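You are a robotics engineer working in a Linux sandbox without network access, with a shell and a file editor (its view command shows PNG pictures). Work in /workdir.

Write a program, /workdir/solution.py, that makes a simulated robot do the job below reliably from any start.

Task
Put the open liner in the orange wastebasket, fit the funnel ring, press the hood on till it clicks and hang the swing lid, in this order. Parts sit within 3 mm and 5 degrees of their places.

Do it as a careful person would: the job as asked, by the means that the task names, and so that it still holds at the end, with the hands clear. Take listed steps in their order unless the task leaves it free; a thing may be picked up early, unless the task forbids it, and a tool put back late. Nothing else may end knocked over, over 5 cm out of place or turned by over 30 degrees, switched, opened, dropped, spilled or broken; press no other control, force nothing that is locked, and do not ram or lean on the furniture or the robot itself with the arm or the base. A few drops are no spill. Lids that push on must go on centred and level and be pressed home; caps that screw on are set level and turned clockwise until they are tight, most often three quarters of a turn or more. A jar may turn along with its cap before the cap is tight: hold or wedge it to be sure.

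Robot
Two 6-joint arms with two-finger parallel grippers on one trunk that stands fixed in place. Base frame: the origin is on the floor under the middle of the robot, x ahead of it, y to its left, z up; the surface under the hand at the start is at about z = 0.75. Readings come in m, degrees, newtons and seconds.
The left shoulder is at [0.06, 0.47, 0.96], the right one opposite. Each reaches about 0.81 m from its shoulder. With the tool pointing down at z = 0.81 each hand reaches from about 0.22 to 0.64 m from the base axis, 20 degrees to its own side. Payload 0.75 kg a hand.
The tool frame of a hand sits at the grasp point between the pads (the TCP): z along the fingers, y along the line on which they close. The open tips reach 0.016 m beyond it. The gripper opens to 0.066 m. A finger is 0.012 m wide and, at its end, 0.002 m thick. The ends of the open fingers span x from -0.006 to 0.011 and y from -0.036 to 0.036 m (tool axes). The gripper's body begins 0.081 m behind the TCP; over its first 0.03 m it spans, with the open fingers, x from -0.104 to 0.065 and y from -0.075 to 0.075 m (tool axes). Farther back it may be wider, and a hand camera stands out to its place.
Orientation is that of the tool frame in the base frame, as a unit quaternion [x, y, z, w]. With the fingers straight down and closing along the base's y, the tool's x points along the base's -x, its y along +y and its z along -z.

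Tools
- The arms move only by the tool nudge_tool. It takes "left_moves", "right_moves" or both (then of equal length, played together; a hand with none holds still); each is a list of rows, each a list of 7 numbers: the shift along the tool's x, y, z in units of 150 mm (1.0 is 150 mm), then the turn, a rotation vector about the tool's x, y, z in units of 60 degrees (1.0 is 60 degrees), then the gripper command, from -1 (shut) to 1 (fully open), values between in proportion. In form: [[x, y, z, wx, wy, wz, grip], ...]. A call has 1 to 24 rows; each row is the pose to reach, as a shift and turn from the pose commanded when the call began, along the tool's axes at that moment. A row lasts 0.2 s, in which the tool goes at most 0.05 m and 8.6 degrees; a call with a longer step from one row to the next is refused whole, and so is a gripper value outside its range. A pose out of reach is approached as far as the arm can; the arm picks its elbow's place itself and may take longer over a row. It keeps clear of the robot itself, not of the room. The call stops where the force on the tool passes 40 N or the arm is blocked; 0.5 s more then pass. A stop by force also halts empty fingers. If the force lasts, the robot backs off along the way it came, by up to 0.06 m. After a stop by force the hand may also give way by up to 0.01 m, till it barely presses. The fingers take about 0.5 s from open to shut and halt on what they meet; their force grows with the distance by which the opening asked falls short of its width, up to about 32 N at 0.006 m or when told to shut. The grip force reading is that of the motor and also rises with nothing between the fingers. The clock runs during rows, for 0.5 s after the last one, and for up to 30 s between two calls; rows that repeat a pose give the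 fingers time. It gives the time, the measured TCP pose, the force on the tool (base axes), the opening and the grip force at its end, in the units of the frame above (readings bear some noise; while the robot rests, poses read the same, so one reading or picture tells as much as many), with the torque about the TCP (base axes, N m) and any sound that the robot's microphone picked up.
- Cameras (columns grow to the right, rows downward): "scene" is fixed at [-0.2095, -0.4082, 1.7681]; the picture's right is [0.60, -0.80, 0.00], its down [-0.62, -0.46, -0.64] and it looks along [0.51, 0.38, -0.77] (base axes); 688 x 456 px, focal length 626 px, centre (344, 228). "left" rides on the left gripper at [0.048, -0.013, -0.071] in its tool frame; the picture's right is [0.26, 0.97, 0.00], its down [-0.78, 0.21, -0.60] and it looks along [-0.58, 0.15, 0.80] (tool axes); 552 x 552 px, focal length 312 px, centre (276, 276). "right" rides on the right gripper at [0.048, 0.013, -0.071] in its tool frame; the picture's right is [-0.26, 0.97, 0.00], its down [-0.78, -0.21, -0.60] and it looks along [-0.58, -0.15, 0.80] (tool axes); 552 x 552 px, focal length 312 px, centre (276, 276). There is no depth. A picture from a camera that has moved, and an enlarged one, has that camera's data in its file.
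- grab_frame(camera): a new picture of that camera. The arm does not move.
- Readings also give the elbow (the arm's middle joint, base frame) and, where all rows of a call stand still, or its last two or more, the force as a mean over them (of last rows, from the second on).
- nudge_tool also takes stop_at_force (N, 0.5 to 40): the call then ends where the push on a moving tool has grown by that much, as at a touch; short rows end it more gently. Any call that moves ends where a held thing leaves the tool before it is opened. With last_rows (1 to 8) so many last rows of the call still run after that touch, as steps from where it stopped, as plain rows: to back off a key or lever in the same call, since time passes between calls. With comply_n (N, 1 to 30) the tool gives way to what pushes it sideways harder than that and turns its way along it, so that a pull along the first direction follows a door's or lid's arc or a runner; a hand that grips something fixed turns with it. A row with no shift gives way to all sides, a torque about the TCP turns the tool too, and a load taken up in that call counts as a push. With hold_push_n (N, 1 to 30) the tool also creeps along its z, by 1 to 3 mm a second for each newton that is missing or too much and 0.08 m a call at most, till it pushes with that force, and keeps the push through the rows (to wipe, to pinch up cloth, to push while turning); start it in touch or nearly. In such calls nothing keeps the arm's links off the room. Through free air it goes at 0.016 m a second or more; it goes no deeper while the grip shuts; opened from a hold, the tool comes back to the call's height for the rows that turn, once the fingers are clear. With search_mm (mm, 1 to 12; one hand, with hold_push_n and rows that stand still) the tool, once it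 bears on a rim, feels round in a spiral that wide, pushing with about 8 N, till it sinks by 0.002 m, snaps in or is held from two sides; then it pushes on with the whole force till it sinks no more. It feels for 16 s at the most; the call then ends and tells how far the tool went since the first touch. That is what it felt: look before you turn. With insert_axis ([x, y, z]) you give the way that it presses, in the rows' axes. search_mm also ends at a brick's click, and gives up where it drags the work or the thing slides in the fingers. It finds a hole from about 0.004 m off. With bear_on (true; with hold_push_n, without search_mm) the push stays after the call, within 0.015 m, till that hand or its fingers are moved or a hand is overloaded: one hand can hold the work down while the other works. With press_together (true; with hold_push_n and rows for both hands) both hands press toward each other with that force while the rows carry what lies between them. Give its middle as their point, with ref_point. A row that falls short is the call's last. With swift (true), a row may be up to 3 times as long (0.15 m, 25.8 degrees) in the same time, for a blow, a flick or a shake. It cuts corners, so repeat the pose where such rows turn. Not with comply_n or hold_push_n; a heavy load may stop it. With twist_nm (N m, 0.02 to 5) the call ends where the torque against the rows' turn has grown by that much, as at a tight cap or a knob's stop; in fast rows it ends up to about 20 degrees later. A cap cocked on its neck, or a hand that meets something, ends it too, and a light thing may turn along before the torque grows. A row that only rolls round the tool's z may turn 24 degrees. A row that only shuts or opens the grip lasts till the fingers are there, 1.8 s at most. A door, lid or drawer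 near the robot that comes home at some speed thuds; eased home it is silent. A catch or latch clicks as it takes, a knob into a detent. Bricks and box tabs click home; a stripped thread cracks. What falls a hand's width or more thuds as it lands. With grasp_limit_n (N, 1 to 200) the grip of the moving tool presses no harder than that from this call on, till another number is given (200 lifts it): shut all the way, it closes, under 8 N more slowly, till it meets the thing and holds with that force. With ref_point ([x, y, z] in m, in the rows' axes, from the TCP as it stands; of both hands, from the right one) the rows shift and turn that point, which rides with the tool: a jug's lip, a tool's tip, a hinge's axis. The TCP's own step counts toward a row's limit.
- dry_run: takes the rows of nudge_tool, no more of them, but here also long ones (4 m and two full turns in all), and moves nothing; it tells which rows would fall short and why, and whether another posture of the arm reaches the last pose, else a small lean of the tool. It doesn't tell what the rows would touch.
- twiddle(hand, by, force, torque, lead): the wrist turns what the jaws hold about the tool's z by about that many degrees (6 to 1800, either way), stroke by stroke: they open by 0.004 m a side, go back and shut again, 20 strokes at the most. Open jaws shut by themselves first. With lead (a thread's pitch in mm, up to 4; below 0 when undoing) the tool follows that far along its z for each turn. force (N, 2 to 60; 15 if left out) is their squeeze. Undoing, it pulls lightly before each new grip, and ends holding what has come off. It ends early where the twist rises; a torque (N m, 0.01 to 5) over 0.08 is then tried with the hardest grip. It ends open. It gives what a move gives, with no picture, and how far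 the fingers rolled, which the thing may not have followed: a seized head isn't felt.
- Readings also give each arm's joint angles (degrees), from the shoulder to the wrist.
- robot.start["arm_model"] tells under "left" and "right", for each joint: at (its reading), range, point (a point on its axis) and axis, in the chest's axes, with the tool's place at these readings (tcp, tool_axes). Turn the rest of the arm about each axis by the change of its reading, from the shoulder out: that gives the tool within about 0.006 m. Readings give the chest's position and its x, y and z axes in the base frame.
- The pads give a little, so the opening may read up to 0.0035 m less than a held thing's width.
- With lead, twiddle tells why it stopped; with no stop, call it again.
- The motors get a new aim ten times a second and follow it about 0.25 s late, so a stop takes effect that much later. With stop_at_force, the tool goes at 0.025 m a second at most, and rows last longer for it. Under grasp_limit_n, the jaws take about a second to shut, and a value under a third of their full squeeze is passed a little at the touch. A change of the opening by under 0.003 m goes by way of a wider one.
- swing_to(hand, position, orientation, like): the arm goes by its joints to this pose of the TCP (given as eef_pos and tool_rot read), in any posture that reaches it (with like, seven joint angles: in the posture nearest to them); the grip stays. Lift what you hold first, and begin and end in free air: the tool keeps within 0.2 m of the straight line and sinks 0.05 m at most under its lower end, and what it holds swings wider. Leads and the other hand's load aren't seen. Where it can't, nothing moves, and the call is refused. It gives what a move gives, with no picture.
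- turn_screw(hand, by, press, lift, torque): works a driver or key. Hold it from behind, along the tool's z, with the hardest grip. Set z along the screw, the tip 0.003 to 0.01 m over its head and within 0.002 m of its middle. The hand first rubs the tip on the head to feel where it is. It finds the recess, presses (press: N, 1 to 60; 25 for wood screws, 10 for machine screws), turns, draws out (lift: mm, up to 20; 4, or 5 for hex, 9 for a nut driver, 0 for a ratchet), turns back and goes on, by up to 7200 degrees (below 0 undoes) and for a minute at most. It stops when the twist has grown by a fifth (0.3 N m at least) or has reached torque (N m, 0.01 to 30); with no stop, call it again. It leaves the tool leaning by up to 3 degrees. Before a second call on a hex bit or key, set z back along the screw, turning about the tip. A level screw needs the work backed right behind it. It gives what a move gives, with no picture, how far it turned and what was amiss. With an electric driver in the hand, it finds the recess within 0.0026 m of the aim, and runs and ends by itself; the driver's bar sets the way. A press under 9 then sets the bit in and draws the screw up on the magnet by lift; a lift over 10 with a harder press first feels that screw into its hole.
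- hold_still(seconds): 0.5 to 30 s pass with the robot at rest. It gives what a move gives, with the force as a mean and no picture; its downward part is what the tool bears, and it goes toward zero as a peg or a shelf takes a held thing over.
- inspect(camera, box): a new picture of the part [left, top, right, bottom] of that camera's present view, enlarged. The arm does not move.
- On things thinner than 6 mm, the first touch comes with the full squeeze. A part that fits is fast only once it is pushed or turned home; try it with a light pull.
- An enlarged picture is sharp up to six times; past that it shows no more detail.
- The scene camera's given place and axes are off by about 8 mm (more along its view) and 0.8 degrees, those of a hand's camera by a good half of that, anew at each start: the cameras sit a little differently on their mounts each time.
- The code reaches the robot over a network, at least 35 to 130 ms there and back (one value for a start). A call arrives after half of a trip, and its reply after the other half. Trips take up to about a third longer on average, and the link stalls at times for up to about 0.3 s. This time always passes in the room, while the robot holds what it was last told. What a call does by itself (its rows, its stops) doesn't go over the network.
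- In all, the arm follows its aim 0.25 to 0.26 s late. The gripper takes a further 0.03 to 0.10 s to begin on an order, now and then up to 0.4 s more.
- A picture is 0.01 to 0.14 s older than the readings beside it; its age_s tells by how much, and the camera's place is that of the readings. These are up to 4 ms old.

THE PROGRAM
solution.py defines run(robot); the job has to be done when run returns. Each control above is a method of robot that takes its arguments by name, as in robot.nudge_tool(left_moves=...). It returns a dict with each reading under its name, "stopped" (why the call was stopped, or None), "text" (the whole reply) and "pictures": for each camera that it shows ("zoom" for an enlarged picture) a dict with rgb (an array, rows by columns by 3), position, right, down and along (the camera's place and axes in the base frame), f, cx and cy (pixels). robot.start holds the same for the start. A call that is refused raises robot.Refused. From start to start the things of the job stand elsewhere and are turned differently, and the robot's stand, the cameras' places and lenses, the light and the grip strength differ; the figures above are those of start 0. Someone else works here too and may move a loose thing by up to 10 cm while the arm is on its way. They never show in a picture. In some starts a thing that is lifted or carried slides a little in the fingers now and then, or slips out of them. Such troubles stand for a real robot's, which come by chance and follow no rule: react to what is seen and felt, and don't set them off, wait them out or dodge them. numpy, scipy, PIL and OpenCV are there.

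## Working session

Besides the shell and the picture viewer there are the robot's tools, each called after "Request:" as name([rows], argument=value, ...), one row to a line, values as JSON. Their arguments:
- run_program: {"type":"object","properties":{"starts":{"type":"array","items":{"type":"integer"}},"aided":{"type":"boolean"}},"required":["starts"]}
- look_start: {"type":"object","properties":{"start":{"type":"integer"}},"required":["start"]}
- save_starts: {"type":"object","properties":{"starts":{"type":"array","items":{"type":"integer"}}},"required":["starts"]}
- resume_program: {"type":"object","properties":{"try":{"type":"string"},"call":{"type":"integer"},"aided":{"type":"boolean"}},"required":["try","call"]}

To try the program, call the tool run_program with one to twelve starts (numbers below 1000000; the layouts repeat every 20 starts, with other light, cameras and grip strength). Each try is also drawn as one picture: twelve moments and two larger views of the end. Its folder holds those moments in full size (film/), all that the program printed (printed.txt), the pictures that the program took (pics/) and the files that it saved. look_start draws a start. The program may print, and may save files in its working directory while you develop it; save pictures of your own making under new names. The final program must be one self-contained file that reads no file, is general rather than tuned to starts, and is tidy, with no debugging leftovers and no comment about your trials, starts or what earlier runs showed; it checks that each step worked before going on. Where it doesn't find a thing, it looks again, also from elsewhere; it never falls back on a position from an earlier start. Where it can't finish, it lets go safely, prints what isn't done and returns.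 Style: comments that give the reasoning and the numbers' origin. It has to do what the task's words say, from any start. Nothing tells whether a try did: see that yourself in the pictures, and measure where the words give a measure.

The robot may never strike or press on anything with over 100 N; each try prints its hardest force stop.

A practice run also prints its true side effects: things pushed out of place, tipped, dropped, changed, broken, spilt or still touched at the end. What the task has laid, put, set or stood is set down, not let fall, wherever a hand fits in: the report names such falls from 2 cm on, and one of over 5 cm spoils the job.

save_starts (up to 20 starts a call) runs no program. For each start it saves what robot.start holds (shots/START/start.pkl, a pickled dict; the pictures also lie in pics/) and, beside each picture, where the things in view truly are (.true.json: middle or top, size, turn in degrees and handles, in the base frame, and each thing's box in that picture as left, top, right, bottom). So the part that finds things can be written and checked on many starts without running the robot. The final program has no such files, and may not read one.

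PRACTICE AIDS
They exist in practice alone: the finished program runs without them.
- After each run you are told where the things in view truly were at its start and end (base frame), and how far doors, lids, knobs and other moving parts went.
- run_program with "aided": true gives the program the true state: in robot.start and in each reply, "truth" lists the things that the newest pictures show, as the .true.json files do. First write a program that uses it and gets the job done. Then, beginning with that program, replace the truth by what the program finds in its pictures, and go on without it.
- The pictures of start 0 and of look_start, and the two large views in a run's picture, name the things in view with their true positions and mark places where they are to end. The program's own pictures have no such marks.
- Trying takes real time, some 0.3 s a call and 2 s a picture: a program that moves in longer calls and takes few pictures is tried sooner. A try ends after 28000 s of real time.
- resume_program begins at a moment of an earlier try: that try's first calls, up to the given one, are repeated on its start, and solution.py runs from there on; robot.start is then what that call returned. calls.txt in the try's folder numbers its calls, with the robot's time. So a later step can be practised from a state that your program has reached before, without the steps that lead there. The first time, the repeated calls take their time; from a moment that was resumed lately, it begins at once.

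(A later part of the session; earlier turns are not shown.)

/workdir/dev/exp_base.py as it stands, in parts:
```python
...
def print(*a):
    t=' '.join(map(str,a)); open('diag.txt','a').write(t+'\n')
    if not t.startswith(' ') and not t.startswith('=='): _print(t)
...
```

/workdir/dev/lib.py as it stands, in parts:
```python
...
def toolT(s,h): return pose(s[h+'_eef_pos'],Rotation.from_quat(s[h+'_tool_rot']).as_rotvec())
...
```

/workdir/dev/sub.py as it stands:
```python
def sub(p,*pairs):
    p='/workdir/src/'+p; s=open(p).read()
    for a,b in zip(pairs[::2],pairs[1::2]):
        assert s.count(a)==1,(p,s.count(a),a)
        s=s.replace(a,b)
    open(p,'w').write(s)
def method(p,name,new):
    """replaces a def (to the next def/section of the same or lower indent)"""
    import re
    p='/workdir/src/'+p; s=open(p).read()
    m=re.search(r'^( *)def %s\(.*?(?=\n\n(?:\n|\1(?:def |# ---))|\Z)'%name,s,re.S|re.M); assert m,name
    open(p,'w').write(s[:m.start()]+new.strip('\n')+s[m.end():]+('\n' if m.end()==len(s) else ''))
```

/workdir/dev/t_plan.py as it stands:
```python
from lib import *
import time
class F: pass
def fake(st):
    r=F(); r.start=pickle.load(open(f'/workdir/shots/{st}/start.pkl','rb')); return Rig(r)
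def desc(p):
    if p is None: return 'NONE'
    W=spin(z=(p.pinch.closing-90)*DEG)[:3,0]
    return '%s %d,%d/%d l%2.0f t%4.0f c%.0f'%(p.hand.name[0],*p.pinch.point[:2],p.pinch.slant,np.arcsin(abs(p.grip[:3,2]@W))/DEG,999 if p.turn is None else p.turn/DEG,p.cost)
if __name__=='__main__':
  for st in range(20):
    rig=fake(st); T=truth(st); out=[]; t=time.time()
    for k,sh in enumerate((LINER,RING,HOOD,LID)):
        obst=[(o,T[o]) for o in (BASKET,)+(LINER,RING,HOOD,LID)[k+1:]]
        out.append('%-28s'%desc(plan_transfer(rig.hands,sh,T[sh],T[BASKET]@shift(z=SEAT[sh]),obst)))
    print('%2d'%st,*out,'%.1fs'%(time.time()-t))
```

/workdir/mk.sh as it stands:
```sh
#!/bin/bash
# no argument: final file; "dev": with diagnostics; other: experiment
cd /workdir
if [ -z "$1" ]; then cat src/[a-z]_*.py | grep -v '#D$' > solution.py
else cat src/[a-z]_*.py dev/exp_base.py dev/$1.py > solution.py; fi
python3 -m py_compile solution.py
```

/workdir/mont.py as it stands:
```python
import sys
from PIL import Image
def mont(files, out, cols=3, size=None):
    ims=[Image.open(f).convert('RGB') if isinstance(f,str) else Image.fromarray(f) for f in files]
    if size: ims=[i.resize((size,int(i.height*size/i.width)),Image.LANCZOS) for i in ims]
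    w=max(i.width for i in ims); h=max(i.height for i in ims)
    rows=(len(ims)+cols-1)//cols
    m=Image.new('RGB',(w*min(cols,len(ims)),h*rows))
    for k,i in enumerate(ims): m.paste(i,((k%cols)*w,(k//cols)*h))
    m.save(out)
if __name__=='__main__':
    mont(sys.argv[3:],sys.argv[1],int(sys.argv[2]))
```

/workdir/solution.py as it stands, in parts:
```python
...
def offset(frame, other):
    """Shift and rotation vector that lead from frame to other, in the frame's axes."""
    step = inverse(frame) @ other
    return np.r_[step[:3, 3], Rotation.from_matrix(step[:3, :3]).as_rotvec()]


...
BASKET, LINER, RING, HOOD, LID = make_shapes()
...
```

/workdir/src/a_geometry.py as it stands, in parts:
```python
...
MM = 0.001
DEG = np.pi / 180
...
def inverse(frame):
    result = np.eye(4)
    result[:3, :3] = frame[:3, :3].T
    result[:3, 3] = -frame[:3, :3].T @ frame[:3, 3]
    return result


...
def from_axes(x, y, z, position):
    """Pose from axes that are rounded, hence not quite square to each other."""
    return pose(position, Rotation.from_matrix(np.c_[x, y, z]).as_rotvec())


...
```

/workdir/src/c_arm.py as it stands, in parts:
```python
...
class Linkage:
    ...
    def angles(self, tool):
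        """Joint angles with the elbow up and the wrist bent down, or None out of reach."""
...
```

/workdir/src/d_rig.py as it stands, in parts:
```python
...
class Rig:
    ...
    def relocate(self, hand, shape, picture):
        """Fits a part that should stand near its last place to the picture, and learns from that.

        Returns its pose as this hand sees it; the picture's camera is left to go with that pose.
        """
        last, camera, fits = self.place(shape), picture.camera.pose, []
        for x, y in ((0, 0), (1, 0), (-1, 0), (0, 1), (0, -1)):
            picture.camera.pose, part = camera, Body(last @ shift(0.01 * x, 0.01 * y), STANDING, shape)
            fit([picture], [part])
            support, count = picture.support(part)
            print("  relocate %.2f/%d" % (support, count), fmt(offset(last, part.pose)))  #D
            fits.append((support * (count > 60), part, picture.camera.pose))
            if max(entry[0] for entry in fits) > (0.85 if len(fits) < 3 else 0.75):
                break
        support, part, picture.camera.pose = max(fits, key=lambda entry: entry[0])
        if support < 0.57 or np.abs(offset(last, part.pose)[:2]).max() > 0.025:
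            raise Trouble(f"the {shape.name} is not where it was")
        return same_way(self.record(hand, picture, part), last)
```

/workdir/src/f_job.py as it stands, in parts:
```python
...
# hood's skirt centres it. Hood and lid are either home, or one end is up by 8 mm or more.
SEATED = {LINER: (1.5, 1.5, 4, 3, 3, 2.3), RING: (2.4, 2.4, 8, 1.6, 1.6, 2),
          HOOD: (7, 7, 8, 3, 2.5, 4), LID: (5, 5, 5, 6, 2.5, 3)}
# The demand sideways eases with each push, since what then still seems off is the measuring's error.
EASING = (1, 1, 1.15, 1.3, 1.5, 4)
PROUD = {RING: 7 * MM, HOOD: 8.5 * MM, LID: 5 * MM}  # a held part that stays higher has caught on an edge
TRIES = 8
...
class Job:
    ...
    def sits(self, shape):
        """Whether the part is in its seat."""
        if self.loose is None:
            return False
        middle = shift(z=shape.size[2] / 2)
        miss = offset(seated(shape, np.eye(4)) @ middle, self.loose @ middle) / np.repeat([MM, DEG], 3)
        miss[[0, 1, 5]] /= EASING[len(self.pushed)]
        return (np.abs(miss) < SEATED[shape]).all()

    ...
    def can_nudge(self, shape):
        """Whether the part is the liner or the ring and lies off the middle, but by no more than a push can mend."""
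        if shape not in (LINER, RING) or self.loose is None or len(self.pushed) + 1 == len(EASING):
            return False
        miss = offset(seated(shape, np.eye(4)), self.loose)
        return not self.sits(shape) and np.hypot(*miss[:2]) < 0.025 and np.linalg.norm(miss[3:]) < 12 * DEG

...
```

```bash
cd /workdir && rm -rf src_old10 && cp -r src src_old10 && cd dev && cat > ed.py <<'E'
from sub import *
sub('f_job.py','SEATED = {LINER: (1.5, 1.5, 4, 3, 3, 2.3),','SEATED = {LINER: (1.8, 1.8, 4, 3, 3, 2.7),',
'''EASING = (1, 1, 1.15, 1.3, 1.5, 4)
''','''# After the last one the part stays as it is, if it leaves room for the next.
EASING = {LINER: (1, 1, 1.1, 1.2, 1.25, 1.3, 1.35, 1.4, 3.5), RING: (1, 1, 1.15, 1.3, 1.5, 4), HOOD: (1,), LID: (1,)}
''',
'''        miss[[0, 1, 5]] /= EASING[len(self.pushed)]
''','''        if shape is LINER:  # nothing centres it later, so its whole distance counts
            miss[:2] = np.hypot(*miss[:2])
        miss[[0, 1, 5]] /= EASING[shape][len(self.pushed)]
''',
'''        if shape not in (LINER, RING) or self.loose is None or len(self.pushed) + 1 == len(EASING):
''','''        if self.loose is None or len(self.pushed) + 1 == len(EASING[shape]):
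''')
sub('d_rig.py','''        if support < 0.57 or np.abs(offset(last, part.pose)[:2]).max() > 0.025:
''','''        # The glossy basket mirrors the table, which blots out some of its contour.
        enough = 0.5 if shape.name == BASKET.name else 0.57
        if support < enough or np.abs(offset(last, part.pose)[:2]).max() > 0.025:
''')
E
python3 ed.py && cd .. && grep -n 'self.pushed' src/f_job.py && ./mk.sh && python3 dev/t_unused.py; awk 'length>120' solution.py; sed -n '/^ORDER/,/^NEAR_SEARCH/p' solution.py
```

```text
37:        self.pushed = []  # the walls at which it has been pushed since it was let go
412:        miss[[0, 1, 5]] /= EASING[shape][len(self.pushed)]
430:            rank = (ends.max() < 1.8 * MM, self.pushed.count(quarter), -ends.max())
436:        if self.loose is None or len(self.pushed) + 1 == len(EASING[shape]):
445:        self.pushed.append(quarter)
549:        self.pushed, self.short = [], np.zeros(4)
588:        self.fitted[shape], self.loose, self.pushed = place, None, []
undefined set()
ORDER = (LINER, RING, HOOD, LID)
# How far a seated part may seem off, along (mm) and about (degrees) x, y and z. The liner has play,
# and gets the task's 3 mm less the measuring's error. The ring has to lie flat on the rim, and the
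# hood's skirt centres it. Hood and lid are either home, or one end is up by 8 mm or more.
SEATED = {LINER: (1.8, 1.8, 4, 3, 3, 2.7), RING: (2.4, 2.4, 8, 1.6, 1.6, 2),
          HOOD: (7, 7, 8, 3, 2.5, 4), LID: (5, 5, 5, 6, 2.5, 3)}
# The demand sideways eases with each push, since what then still seems off is the measuring's error.
# After the last one the part stays as it is, if it leaves room for the next.
EASING = {LINER: (1, 1, 1.1, 1.2, 1.25, 1.3, 1.35, 1.4, 3.5), RING: (1, 1, 1.15, 1.3, 1.5, 4), HOOD: (1,), LID: (1,)}
PROUD = {RING: 7 * MM, HOOD: 8.5 * MM, LID: 5 * MM}  # a held part that stays higher has caught on an edge
TRIES = 8
CLOSELY = (2 * MM,) * 3 + (0.7 * DEG,) * 3
LYING = (8 * MM, 8 * MM, 3 * MM, 1 * DEG, 1 * DEG, 4 * DEG)
ROUGHLY = (5 * MM,) * 3 + (3 * DEG,) * 3
RETURNED = (1 * MM,) * 3 + (0.2 * DEG,) * 3  # a camera that has come back to a post
ON_TOOL = (0.3 * MM,) * 3 + (0.1 * DEG,) * 3  # a camera in the frame of its own hand
UNTOUCHED = (0.5 * MM, 0.5 * MM, 0.2 * MM, 0.1 * DEG, 0.1 * DEG, 0.2 * DEG)
NUDGED = (3 * MM, 3 * MM, 0.3 * MM, 0.3 * DEG, 0.3 * DEG, 1.5 * DEG)
ON_FLOOR = (8 * MM, 8 * MM, 0.3 * MM, 0.3 * DEG, 0.3 * DEG, 3 * DEG)
NEAR_SEARCH = (11, 7, 5, 3, 2.5)
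```

Request:
run_program(starts=[422,425,432,433,434,435,436,437,438,439], aided=false)

```text
start 422: the program ran to its end; ended at 981 s after 459 calls; force stops 0; side effects: none; picture: runs/047_start422/film.png
truly, at the start (base frame, m): open liner middle [0.37, 0.155, 0.808]; funnel ring middle [0.405, -0.25, 0.762], turned -119.0 degrees; swing lid middle [0.414, 0.287, 0.772], turned -8.0 degrees; basket hood middle [0.412, -0.466, 0.778], turned 66.0 degrees; orange wastebasket middle [0.445, -0.03, 0.825], turned -90.0 degrees; paper cup middle [0.67, 0.07, 0.806], turned -90.0 degrees; spare bin bag middle [0.612, 0.226, 0.757]
truly, at the end (base frame, m): open liner middle [0.446, -0.032, 0.812]; funnel ring middle [0.446, -0.031, 0.89], turned -89.0 degrees; swing lid middle [0.446, -0.032, 0.931], turned 91.0 degrees; basket hood middle [0.446, -0.031, 0.916], turned 91.0 degrees; basket leaflet middle [0.524, 0.526, 0.857], turned -88.0 degrees
truly, parts that move: spray bottle trigger turns from 0 (shut) to 20 (open) degrees: -0 at the start, -0 to -0 on the way, -0 at the end
Trouble: the funnel ring is not where it was.
Done.

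start 425: the program ran to its end; ended at 1042 s after 472 calls; force stops 0; side effects: none; picture: runs/047_start425/film.png
truly, at the start (base frame, m): open liner middle [0.42, 0.105, 0.808]; funnel ring middle [0.53, -0.297, 0.762], turned -60.0 degrees; swing lid middle [0.404, 0.283, 0.772], turned -82.0 degrees; basket hood middle [0.441, -0.502, 0.778], turned 81.0 degrees; orange wastebasket middle [0.463, -0.069, 0.825], turned 132.0 degrees; spare bin bag middle [0.662, 0.176, 0.757]; paper cup middle [0.72, 0.02, 0.806], turned -90.0 degrees
truly, at the end (base frame, m): open liner middle [0.461, -0.07, 0.812]; funnel ring middle [0.463, -0.069, 0.89], turned -48.0 degrees; swing lid middle [0.462, -0.068, 0.931], turned -48.0 degrees; basket hood middle [0.463, -0.069, 0.916], turned 132.0 degrees
truly, parts that move: spray bottle trigger turns from 0 (shut) to 20 (open) degrees: -0 at the start, -0 to -0 on the way, -0 at the end
Trouble: the hood is not where it was.
Done.

start 432: the program ran to its end; ended at 916 s after 440 calls; force stops 0; side effects: none; picture: runs/047_start432/film.png
truly, at the start (base frame, m): open liner middle [0.37, 0.105, 0.808]; desk bin top [0.341, -0.09, 0.754], turned 11.0 degrees; funnel ring middle [0.42, -0.305, 0.762], turned 24.0 degrees; swing lid middle [0.314, 0.299, 0.772], turned -21.0 degrees; basket hood middle [0.406, -0.535, 0.778], turned 146.0 degrees; orange wastebasket middle [0.341, -0.09, 0.825], turned 11.0 degrees; paper cup middle [0.67, 0.02, 0.806], turned -90.0 degrees; spare bin bag middle [0.612, 0.176, 0.757]
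truly, at the end (base frame, m): open liner middle [0.34, -0.092, 0.812]; funnel ring middle [0.341, -0.09, 0.89], turned 11.0 degrees; swing lid middle [0.343, -0.089, 0.931], turned -169.0 degrees; basket hood middle [0.341, -0.09, 0.916], turned -169.0 degrees; basket leaflet middle [0.521, 0.487, 0.857], turned -87.0 degrees
truly, parts that move: spray bottle trigger turns from 0 (shut) to 20 (open) degrees: -0 at the start, -0 to -0 on the way, -0 at the end
Done.

start 433: the program ran to its end; ended at 896 s after 414 calls; force stops 0; side effects: none; picture: runs/047_start433/film.png
truly, at the start (base frame, m): open liner middle [0.37, 0.055, 0.808]; desk bin top [0.404, -0.097, 0.754], turned -169.0 degrees; funnel ring middle [0.407, -0.354, 0.762], turned -143.0 degrees; swing lid middle [0.364, 0.17, 0.772], turned 2.0 degrees; basket hood middle [0.404, -0.568, 0.778], turned 159.0 degrees; orange wastebasket middle [0.404, -0.097, 0.825], turned -169.0 degrees; spare bin bag middle [0.612, 0.126, 0.757]; paper cup middle [0.67, -0.03, 0.806], turned -90.0 degrees
truly, at the end (base frame, m): open liner middle [0.404, -0.098, 0.812]; funnel ring middle [0.403, -0.098, 0.89], turned -169.0 degrees; swing lid middle [0.404, -0.098, 0.931], turned 10.0 degrees; basket hood middle [0.403, -0.098, 0.916], turned -169.0 degrees; basket leaflet middle [0.467, 0.442, 0.857], turned -91.0 degrees
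truly, parts that move: spray bottle trigger turns from 0 (shut) to 20 (open) degrees: -0 at the start, -0 to -0 on the way, -0 at the end
Done.

start 434: the program ran to its end; ended at 711 s after 357 calls; force stops 0; side effects: bin hood is still touched; picture: runs/047_start434/film.png
truly, at the start (base frame, m): open liner middle [0.42, 0.205, 0.808]; funnel ring middle [0.475, -0.242, 0.762], turned -111.0 degrees; swing lid middle [0.369, 0.393, 0.772], turned -86.0 degrees; basket hood middle [0.497, -0.476, 0.778], turned -88.0 degrees; orange wastebasket middle [0.451, 0.008, 0.825], turned 12.0 degrees
truly, at the end (base frame, m): open liner middle [0.452, 0.009, 0.812]; desk bin top [0.451, 0.008, 0.754], turned 11.0 degrees; funnel ring middle [0.453, 0.011, 0.89], turned -169.0 degrees; swing lid middle [0.369, 0.393, 0.772], turned -86.0 degrees; basket hood middle [0.465, -0.007, 0.935], turned 12.0 degrees; orange wastebasket middle [0.451, 0.008, 0.825], turned 11.0 degrees; paper cup middle [0.72, 0.12, 0.806], turned -90.0 degrees; spare bin bag middle [0.662, 0.276, 0.757]; cleaning cloth middle [0.8, -0.082, 0.753], its own corners [[0.662, 0.038, 0.753], [0.68, -0.218, 0.753], [0.937, -0.202, 0.754], [0.921, 0.056, 0.755]], 100% lying open
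truly, parts that move: spray bottle trigger turns from 0 (shut) to 20 (open) degrees: -0 at the start, -0 to -0 on the way, -0 at the end
Trouble: a move ended early (out of reach).
Trouble: a pose is out of the right hand's reach.
Trouble: a pose is out of the right hand's reach.
Trouble: a pose is out of the right hand's reach.
Trouble: a pose is out of the right hand's reach.
Trouble: a pose is out of the right hand's reach.
Trouble: a pose is out of the right hand's reach.
Trouble: a pose is out of the right hand's reach.
Giving up: the hood is not in place after 8 tries.
The hands are not parked: a pose is out of the right hand's reach.
Not done: hood, swing lid

start 435: the program ran to its end; ended at 883 s after 428 calls; force stops 0; side effects: none; picture: runs/047_start435/film.png
truly, at the start (base frame, m): open liner middle [0.37, 0.105, 0.808]; desk bin top [0.4, -0.1, 0.754], turned 166.0 degrees; funnel ring middle [0.416, -0.29, 0.762], turned 178.0 degrees; swing lid middle [0.325, 0.309, 0.772], turned -96.0 degrees; basket hood middle [0.461, -0.521, 0.778], turned 55.0 degrees; orange wastebasket middle [0.4, -0.1, 0.825], turned 166.0 degrees; paper cup middle [0.67, 0.02, 0.806], turned -90.0 degrees; spare bin bag middle [0.612, 0.176, 0.757]
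truly, at the end (base frame, m): open liner middle [0.401, -0.099, 0.812]; funnel ring middle [0.4, -0.1, 0.89], turned 166.0 degrees; swing lid middle [0.402, -0.101, 0.931], turned 165.0 degrees; basket hood middle [0.4, -0.1, 0.916], turned -14.0 degrees; basket leaflet middle [0.492, 0.47, 0.857], turned -90.0 degrees
truly, parts that move: spray bottle trigger turns from 0 (shut) to 20 (open) degrees: -0 at the start, -0 to -0 on the way, -0 at the end
Trouble: the swing lid is not where it was.
Done.

start 436: the program ran to its end; ended at 729 s after 352 calls; force stops 0; side effects: none; picture: runs/047_start436/film.png
truly, at the start (base frame, m): open liner middle [0.32, 0.205, 0.808]; desk bin top [0.32, 0.033, 0.754], turned 56.0 degrees; funnel ring middle [0.381, -0.215, 0.762], turned 166.0 degrees; swing lid middle [0.296, 0.324, 0.772], turned 1.0 degrees; basket hood middle [0.364, -0.389, 0.778], turned 6.0 degrees; orange wastebasket middle [0.32, 0.033, 0.825], turned 56.0 degrees; paper cup middle [0.62, 0.12, 0.806], turned -90.0 degrees; spare bin bag middle [0.562, 0.276, 0.757]; sponge middle [0.6, -0.34, 0.766]
truly, at the end (base frame, m): funnel ring middle [0.32, 0.03, 0.89], turned 55.0 degrees; swing lid middle [0.322, 0.032, 0.931], turned 55.0 degrees; basket hood middle [0.321, 0.031, 0.916], turned 55.0 degrees; basket leaflet middle [0.422, 0.571, 0.857], turned -99.0 degrees
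Done.

start 437: the program ran to its end; ended at 835 s after 410 calls; force stops 0; side effects: none; picture: runs/047_start437/film.png
truly, at the start (base frame, m): open liner middle [0.42, 0.205, 0.808]; funnel ring middle [0.44, -0.153, 0.762], turned -106.0 degrees; swing lid middle [0.388, 0.338, 0.772], turned -1.0 degrees; basket hood middle [0.502, -0.442, 0.778], turned 111.0 degrees; orange wastebasket middle [0.502, 0.048, 0.825], turned 20.0 degrees; spare bin bag middle [0.662, 0.276, 0.757]
truly, at the end (base frame, m): open liner middle [0.503, 0.048, 0.812]; funnel ring middle [0.502, 0.049, 0.89], turned -160.0 degrees; swing lid middle [0.503, 0.049, 0.931], turned 20.0 degrees; basket hood middle [0.502, 0.048, 0.916], turned -160.0 degrees
truly, parts that move: spray bottle trigger turns from 0 (shut) to 20 (open) degrees: -0 at the start, -0 to -0 on the way, -0 at the end
Trouble: the funnel ring is not where it was.
Done.

start 438: the program ran to its end; ended at 904 s after 421 calls; force stops 0; side effects: none; picture: runs/047_start438/film.png
truly, at the start (base frame, m): open liner middle [0.42, 0.105, 0.808]; funnel ring middle [0.439, -0.246, 0.762], turned -113.0 degrees; swing lid middle [0.387, 0.252, 0.772], turned -82.0 degrees; basket hood middle [0.454, -0.46, 0.778], turned -177.0 degrees; orange wastebasket middle [0.494, -0.045, 0.825], turned 165.0 degrees; sponge middle [0.7, -0.44, 0.766]
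truly, at the end (base frame, m): open liner middle [0.497, -0.042, 0.812]; funnel ring middle [0.496, -0.044, 0.89], turned -17.0 degrees; swing lid middle [0.496, -0.044, 0.931], turned -17.0 degrees; basket hood middle [0.496, -0.043, 0.916], turned 163.0 degrees; basket leaflet middle [0.557, 0.481, 0.857], turned -86.0 degrees
truly, parts that move: spray bottle trigger turns from 0 (shut) to 20 (open) degrees: -0 at the start, -0 to -0 on the way, -0 at the end
Trouble: the funnel ring is not where it was.
Done.

start 439: the program ran to its end; ended at 841 s after 413 calls; force stops 0; side effects: none; picture: runs/047_start439/film.png
truly, at the start (base frame, m): open liner middle [0.32, 0.105, 0.808]; desk bin top [0.344, -0.057, 0.754], turned -104.0 degrees; funnel ring middle [0.337, -0.281, 0.762], turned -39.0 degrees; swing lid middle [0.27, 0.293, 0.772], turned 110.0 degrees; basket hood middle [0.328, -0.543, 0.778], turned 121.0 degrees; orange wastebasket middle [0.344, -0.057, 0.825], turned -104.0 degrees; sponge middle [0.6, -0.44, 0.766]; spray bottle trigger middle [0.763, -0.44, 0.975], turned to -0.0 degrees (shut 0.0, open 20.0); spray bottle middle [0.8, -0.44, 0.885], turned 0.0 degrees; paper cup middle [0.62, 0.02, 0.806], turned -90.0 degrees; cleaning cloth middle [0.7, -0.182, 0.753], its own corners [[0.562, -0.062, 0.753], [0.58, -0.318, 0.753], [0.837, -0.302, 0.754], [0.821, -0.044, 0.755]], 100% lying open; spare bin bag middle [0.562, 0.176, 0.757]
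truly, at the end (base frame, m): open liner middle [0.344, -0.058, 0.812]; funnel ring middle [0.343, -0.059, 0.89], turned -105.0 degrees; swing lid middle [0.344, -0.058, 0.931], turned 75.0 degrees; basket hood middle [0.343, -0.058, 0.916], turned -105.0 degrees; basket leaflet middle [0.466, 0.501, 0.857], turned -79.0 degrees
truly, parts that move: spray bottle trigger turns from 0 (shut) to 20 (open) degrees: -0 at the start, -0 to -0 on the way, -0 at the end
Done.
```

```bash
cd /workdir && cp solution.py good_047.py && tail -45 runs/047_start434/calls.txt | awk '{printf "%s:%s:%s ", $1,$2,substr($4,1,4)}'; echo; ls runs/047_start434/pics | tail -24 | grep png; ls runs/047_start434/film; cat runs/047_start434/pics/$(ls runs/047_start434/pics | grep json | tail -1)
```

```text
313:645.4:nudg 314:646.5:hold 315:646.6:insp 316:646.7:grab 317:651.9:nudg 318:653.7:nudg 319:655.8:nudg 320:657.8:nudg 321:658.9:hold 322:659.0:insp 323:661.3:nudg 324:662.4:hold 325:662.5:insp 326:662.7:grab 327:666.4:nudg 328:668.4:nudg 329:670.5:nudg 330:672.5:nudg 331:673.6:hold 332:673.7:insp 333:676.0:nudg 334:677.1:hold 335:677.2:insp 336:677.4:grab 337:681.1:nudg 338:683.1:nudg 339:685.4:nudg 340:687.4:nudg 341:688.5:hold 342:688.7:insp 343:690.9:nudg 344:692.0:hold 345:692.1:insp 346:692.3:grab 347:696.0:nudg 348:698.0:nudg 349:700.2:nudg 350:702.5:nudg 351:703.6:hold 352:703.7:insp 353:706.0:nudg 354:707.1:hold 355:707.2:insp 356:707.4:grab 357:710.8:nudg 
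368_zoom.png
371_zoom.png
372_right.png
378_zoom.png
381_zoom.png
382_right.png
389_zoom.png
392_zoom.png
393_right.png
399_zoom.png
402_zoom.png
403_right.png
00_0s.png
01_29s.png
02_57s.png
03_103s.png
04_134s.png
05_172s.png
06_218s.png
07_271s.png
08_338s.png
09_469s.png
10_582s.png
11_711s.png
{"position": [0.4099, -0.082, 1.0271], "right": [-0.9674, 0.1496, 0.2044], "down": [0.2489, 0.7097, 0.6591], "along": [-0.0464, 0.6885, -0.7238], "f": 312.2, "cx": 276.0, "cy": 276.0, "age_s": 0.027}
```

View /workdir/runs/047_start434/film.png

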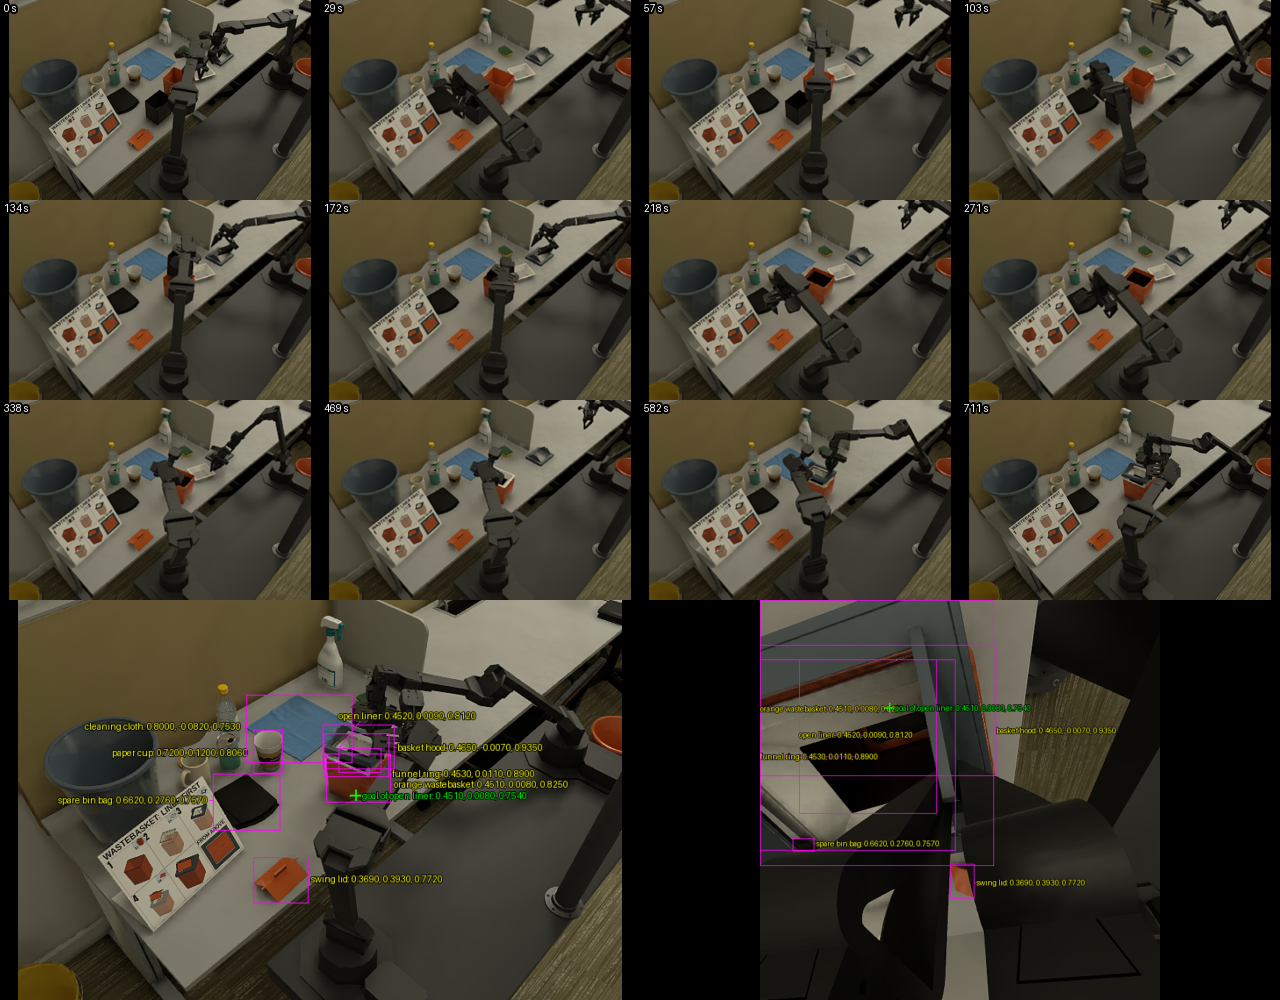

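```bash
cd /workdir/dev && cat > t_434.py <<'E'
from t_plan import *
rig=fake(14); h=rig.right; s=rig.reading; d=s['pictures']['right']
mount=inverse(toolT(s,'right'))@from_axes(d['right'],d['down'],d['along'],d['position'])
print('crank',h.linkage.crank/DEG,'limits',(h.linkage.limits/DEG).round())
for f in sorted(glob.glob('/workdir/runs/047_start434/pics/*_right.json'))[-16:]:
    j=json.load(open(f)); T=from_axes(j['right'],j['down'],j['along'],j['position'])@inverse(mount)
    a=h.linkage.angles(T); print(f[-14:],(T[:3,3]/MM).round(1),None if a is None else (a/DEG).round(1))
E
python3 t_434.py; awk '$1>255{c=($4=="nudge_tool")?".":(($4=="grab_frame")?"G":(($4=="inspect")?"I":"h")); if(c=="G"||c=="I") printf "%s%d ", c,$2; else if(c==".") printf "."} END{print ""}' ../runs/047_start434/calls.txt
cat > ../dev/exp20.py <<'E'
def main(robot):
    r=robot.hold_still(seconds=0.5)
    for k in ('start',):
        s=robot.start
        print('Start', s.get('stopped'), s.get('text'))
    print('Now', r['right_joint angles'], r['right_eef_pos'], r['right_contact_force'], r['left_joint angles'])
E
ls ../shots | head -30 | tr '\n' ' '; cat ../runs/047_start434/printed.txt | head -3
```

```text
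crank 11.237324390072956 limits [[-175. -104.    2. -175. -105. -175.]
 [ 175.   70.  178.  175.  126.  175.]]
237_right.json [382.9   1.3 912.6] [ 63.9  32.5  77.2 -31.7  51.8 167.7]
272_right.json [ 459.2 -419.5  900.2] [  6.7   6.7 115.1   1.4  42.7  14.4]
274_right.json [ 476.5 -418.9  830.7] [  6.8  17.7 115.3   0.9  31.9  14.8]
284_right.json [ 492.3 -420.7  796.5] [  6.8  24.1 113.4  -1.6  26.2  17.6]
295_right.json [385.6 -14.7 988.2] [ 48.4  36.   52.4  17.3  82.2 -46.1]
307_right.json [406.  -24.2 976.1] [ 43.7  37.3  54.1  25.1  80.3 -52.7]
315_right.json [389.  -14.8 949. ] [ 48.   35.8  60.5  18.3  73.5 -49.2]
324_right.json [404.7 -24.9 987.2] [ 43.7  36.8  52.8  25.   81.9 -52.1]
334_right.json [404.4 -22.1 968.7] [ 46.   42.9  43.7  18.6  89.2 -47.5]
345_right.json [403.9 -22.2 976.9] [ 45.9  41.8  44.2  18.8  88.8 -47.7]
353_right.json [388.5 -11.6 944.9] [ 50.1  40.9  50.9  12.2  82.2 -44.2]
362_right.json [404.  -22.6 982.8] [ 45.9  42.5  41.7  18.6  91.  -47.4]
372_right.json [403.7 -21.7 964. ] [ 47.9  50.1  29.9  13.5  99.9 -44.6]
382_right.json [403.7 -22.1 968.1] [ 47.8  51.3  27.   13.6 102.1 -44.5]
393_right.json [404.2 -22.3 968.6] [ 47.8  51.9  25.7  13.7 102.9 -44.6]
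403_right.json [404.4 -24.1 963.6] [ 47.7  52.3  25.9  13.4 103.2 -44.8]
...I558 .I562 G562 ..I572 .I575 G575 ..I585 .I589 G589 ....I602 .I606 G606 ....I616 .I620 G620 ..I629 .I633 G633 ..I643 .I646 G646 ....I659 .I662 G662 ....I673 .I677 G677 ....I688 .I692 G692 ....I703 .I707 G707 .
0 1 10 11 12 13 14 15 16 17 18 19 2 3 4 5 6 7 8 9 Trouble: a move ended early (out of reach).
Trouble: a pose is out of the right hand's reach.
Trouble: a pose is out of the right hand's reach.
```

```bash
cd /workdir/dev && python3 - <<'E'
from lib import *
from PIL import Image
fs=sorted(glob.glob('/workdir/runs/047_start434/pics/*.png'))[-18:]
mont([np.uint8(255*(np.array(Image.open(f).convert('RGB'))/255)**.6) for f in fs],'/workdir/v/see.png',6); print([f[-13:] for f in fs])
E
```

```text
['/349_zoom.png', '/352_zoom.png', '353_right.png', '/357_zoom.png', '/361_zoom.png', '362_right.png', '/368_zoom.png', '/371_zoom.png', '372_right.png', '/378_zoom.png', '/381_zoom.png', '382_right.png', '/389_zoom.png', '/392_zoom.png', '393_right.png', '/399_zoom.png', '/402_zoom.png', '403_right.png']
```

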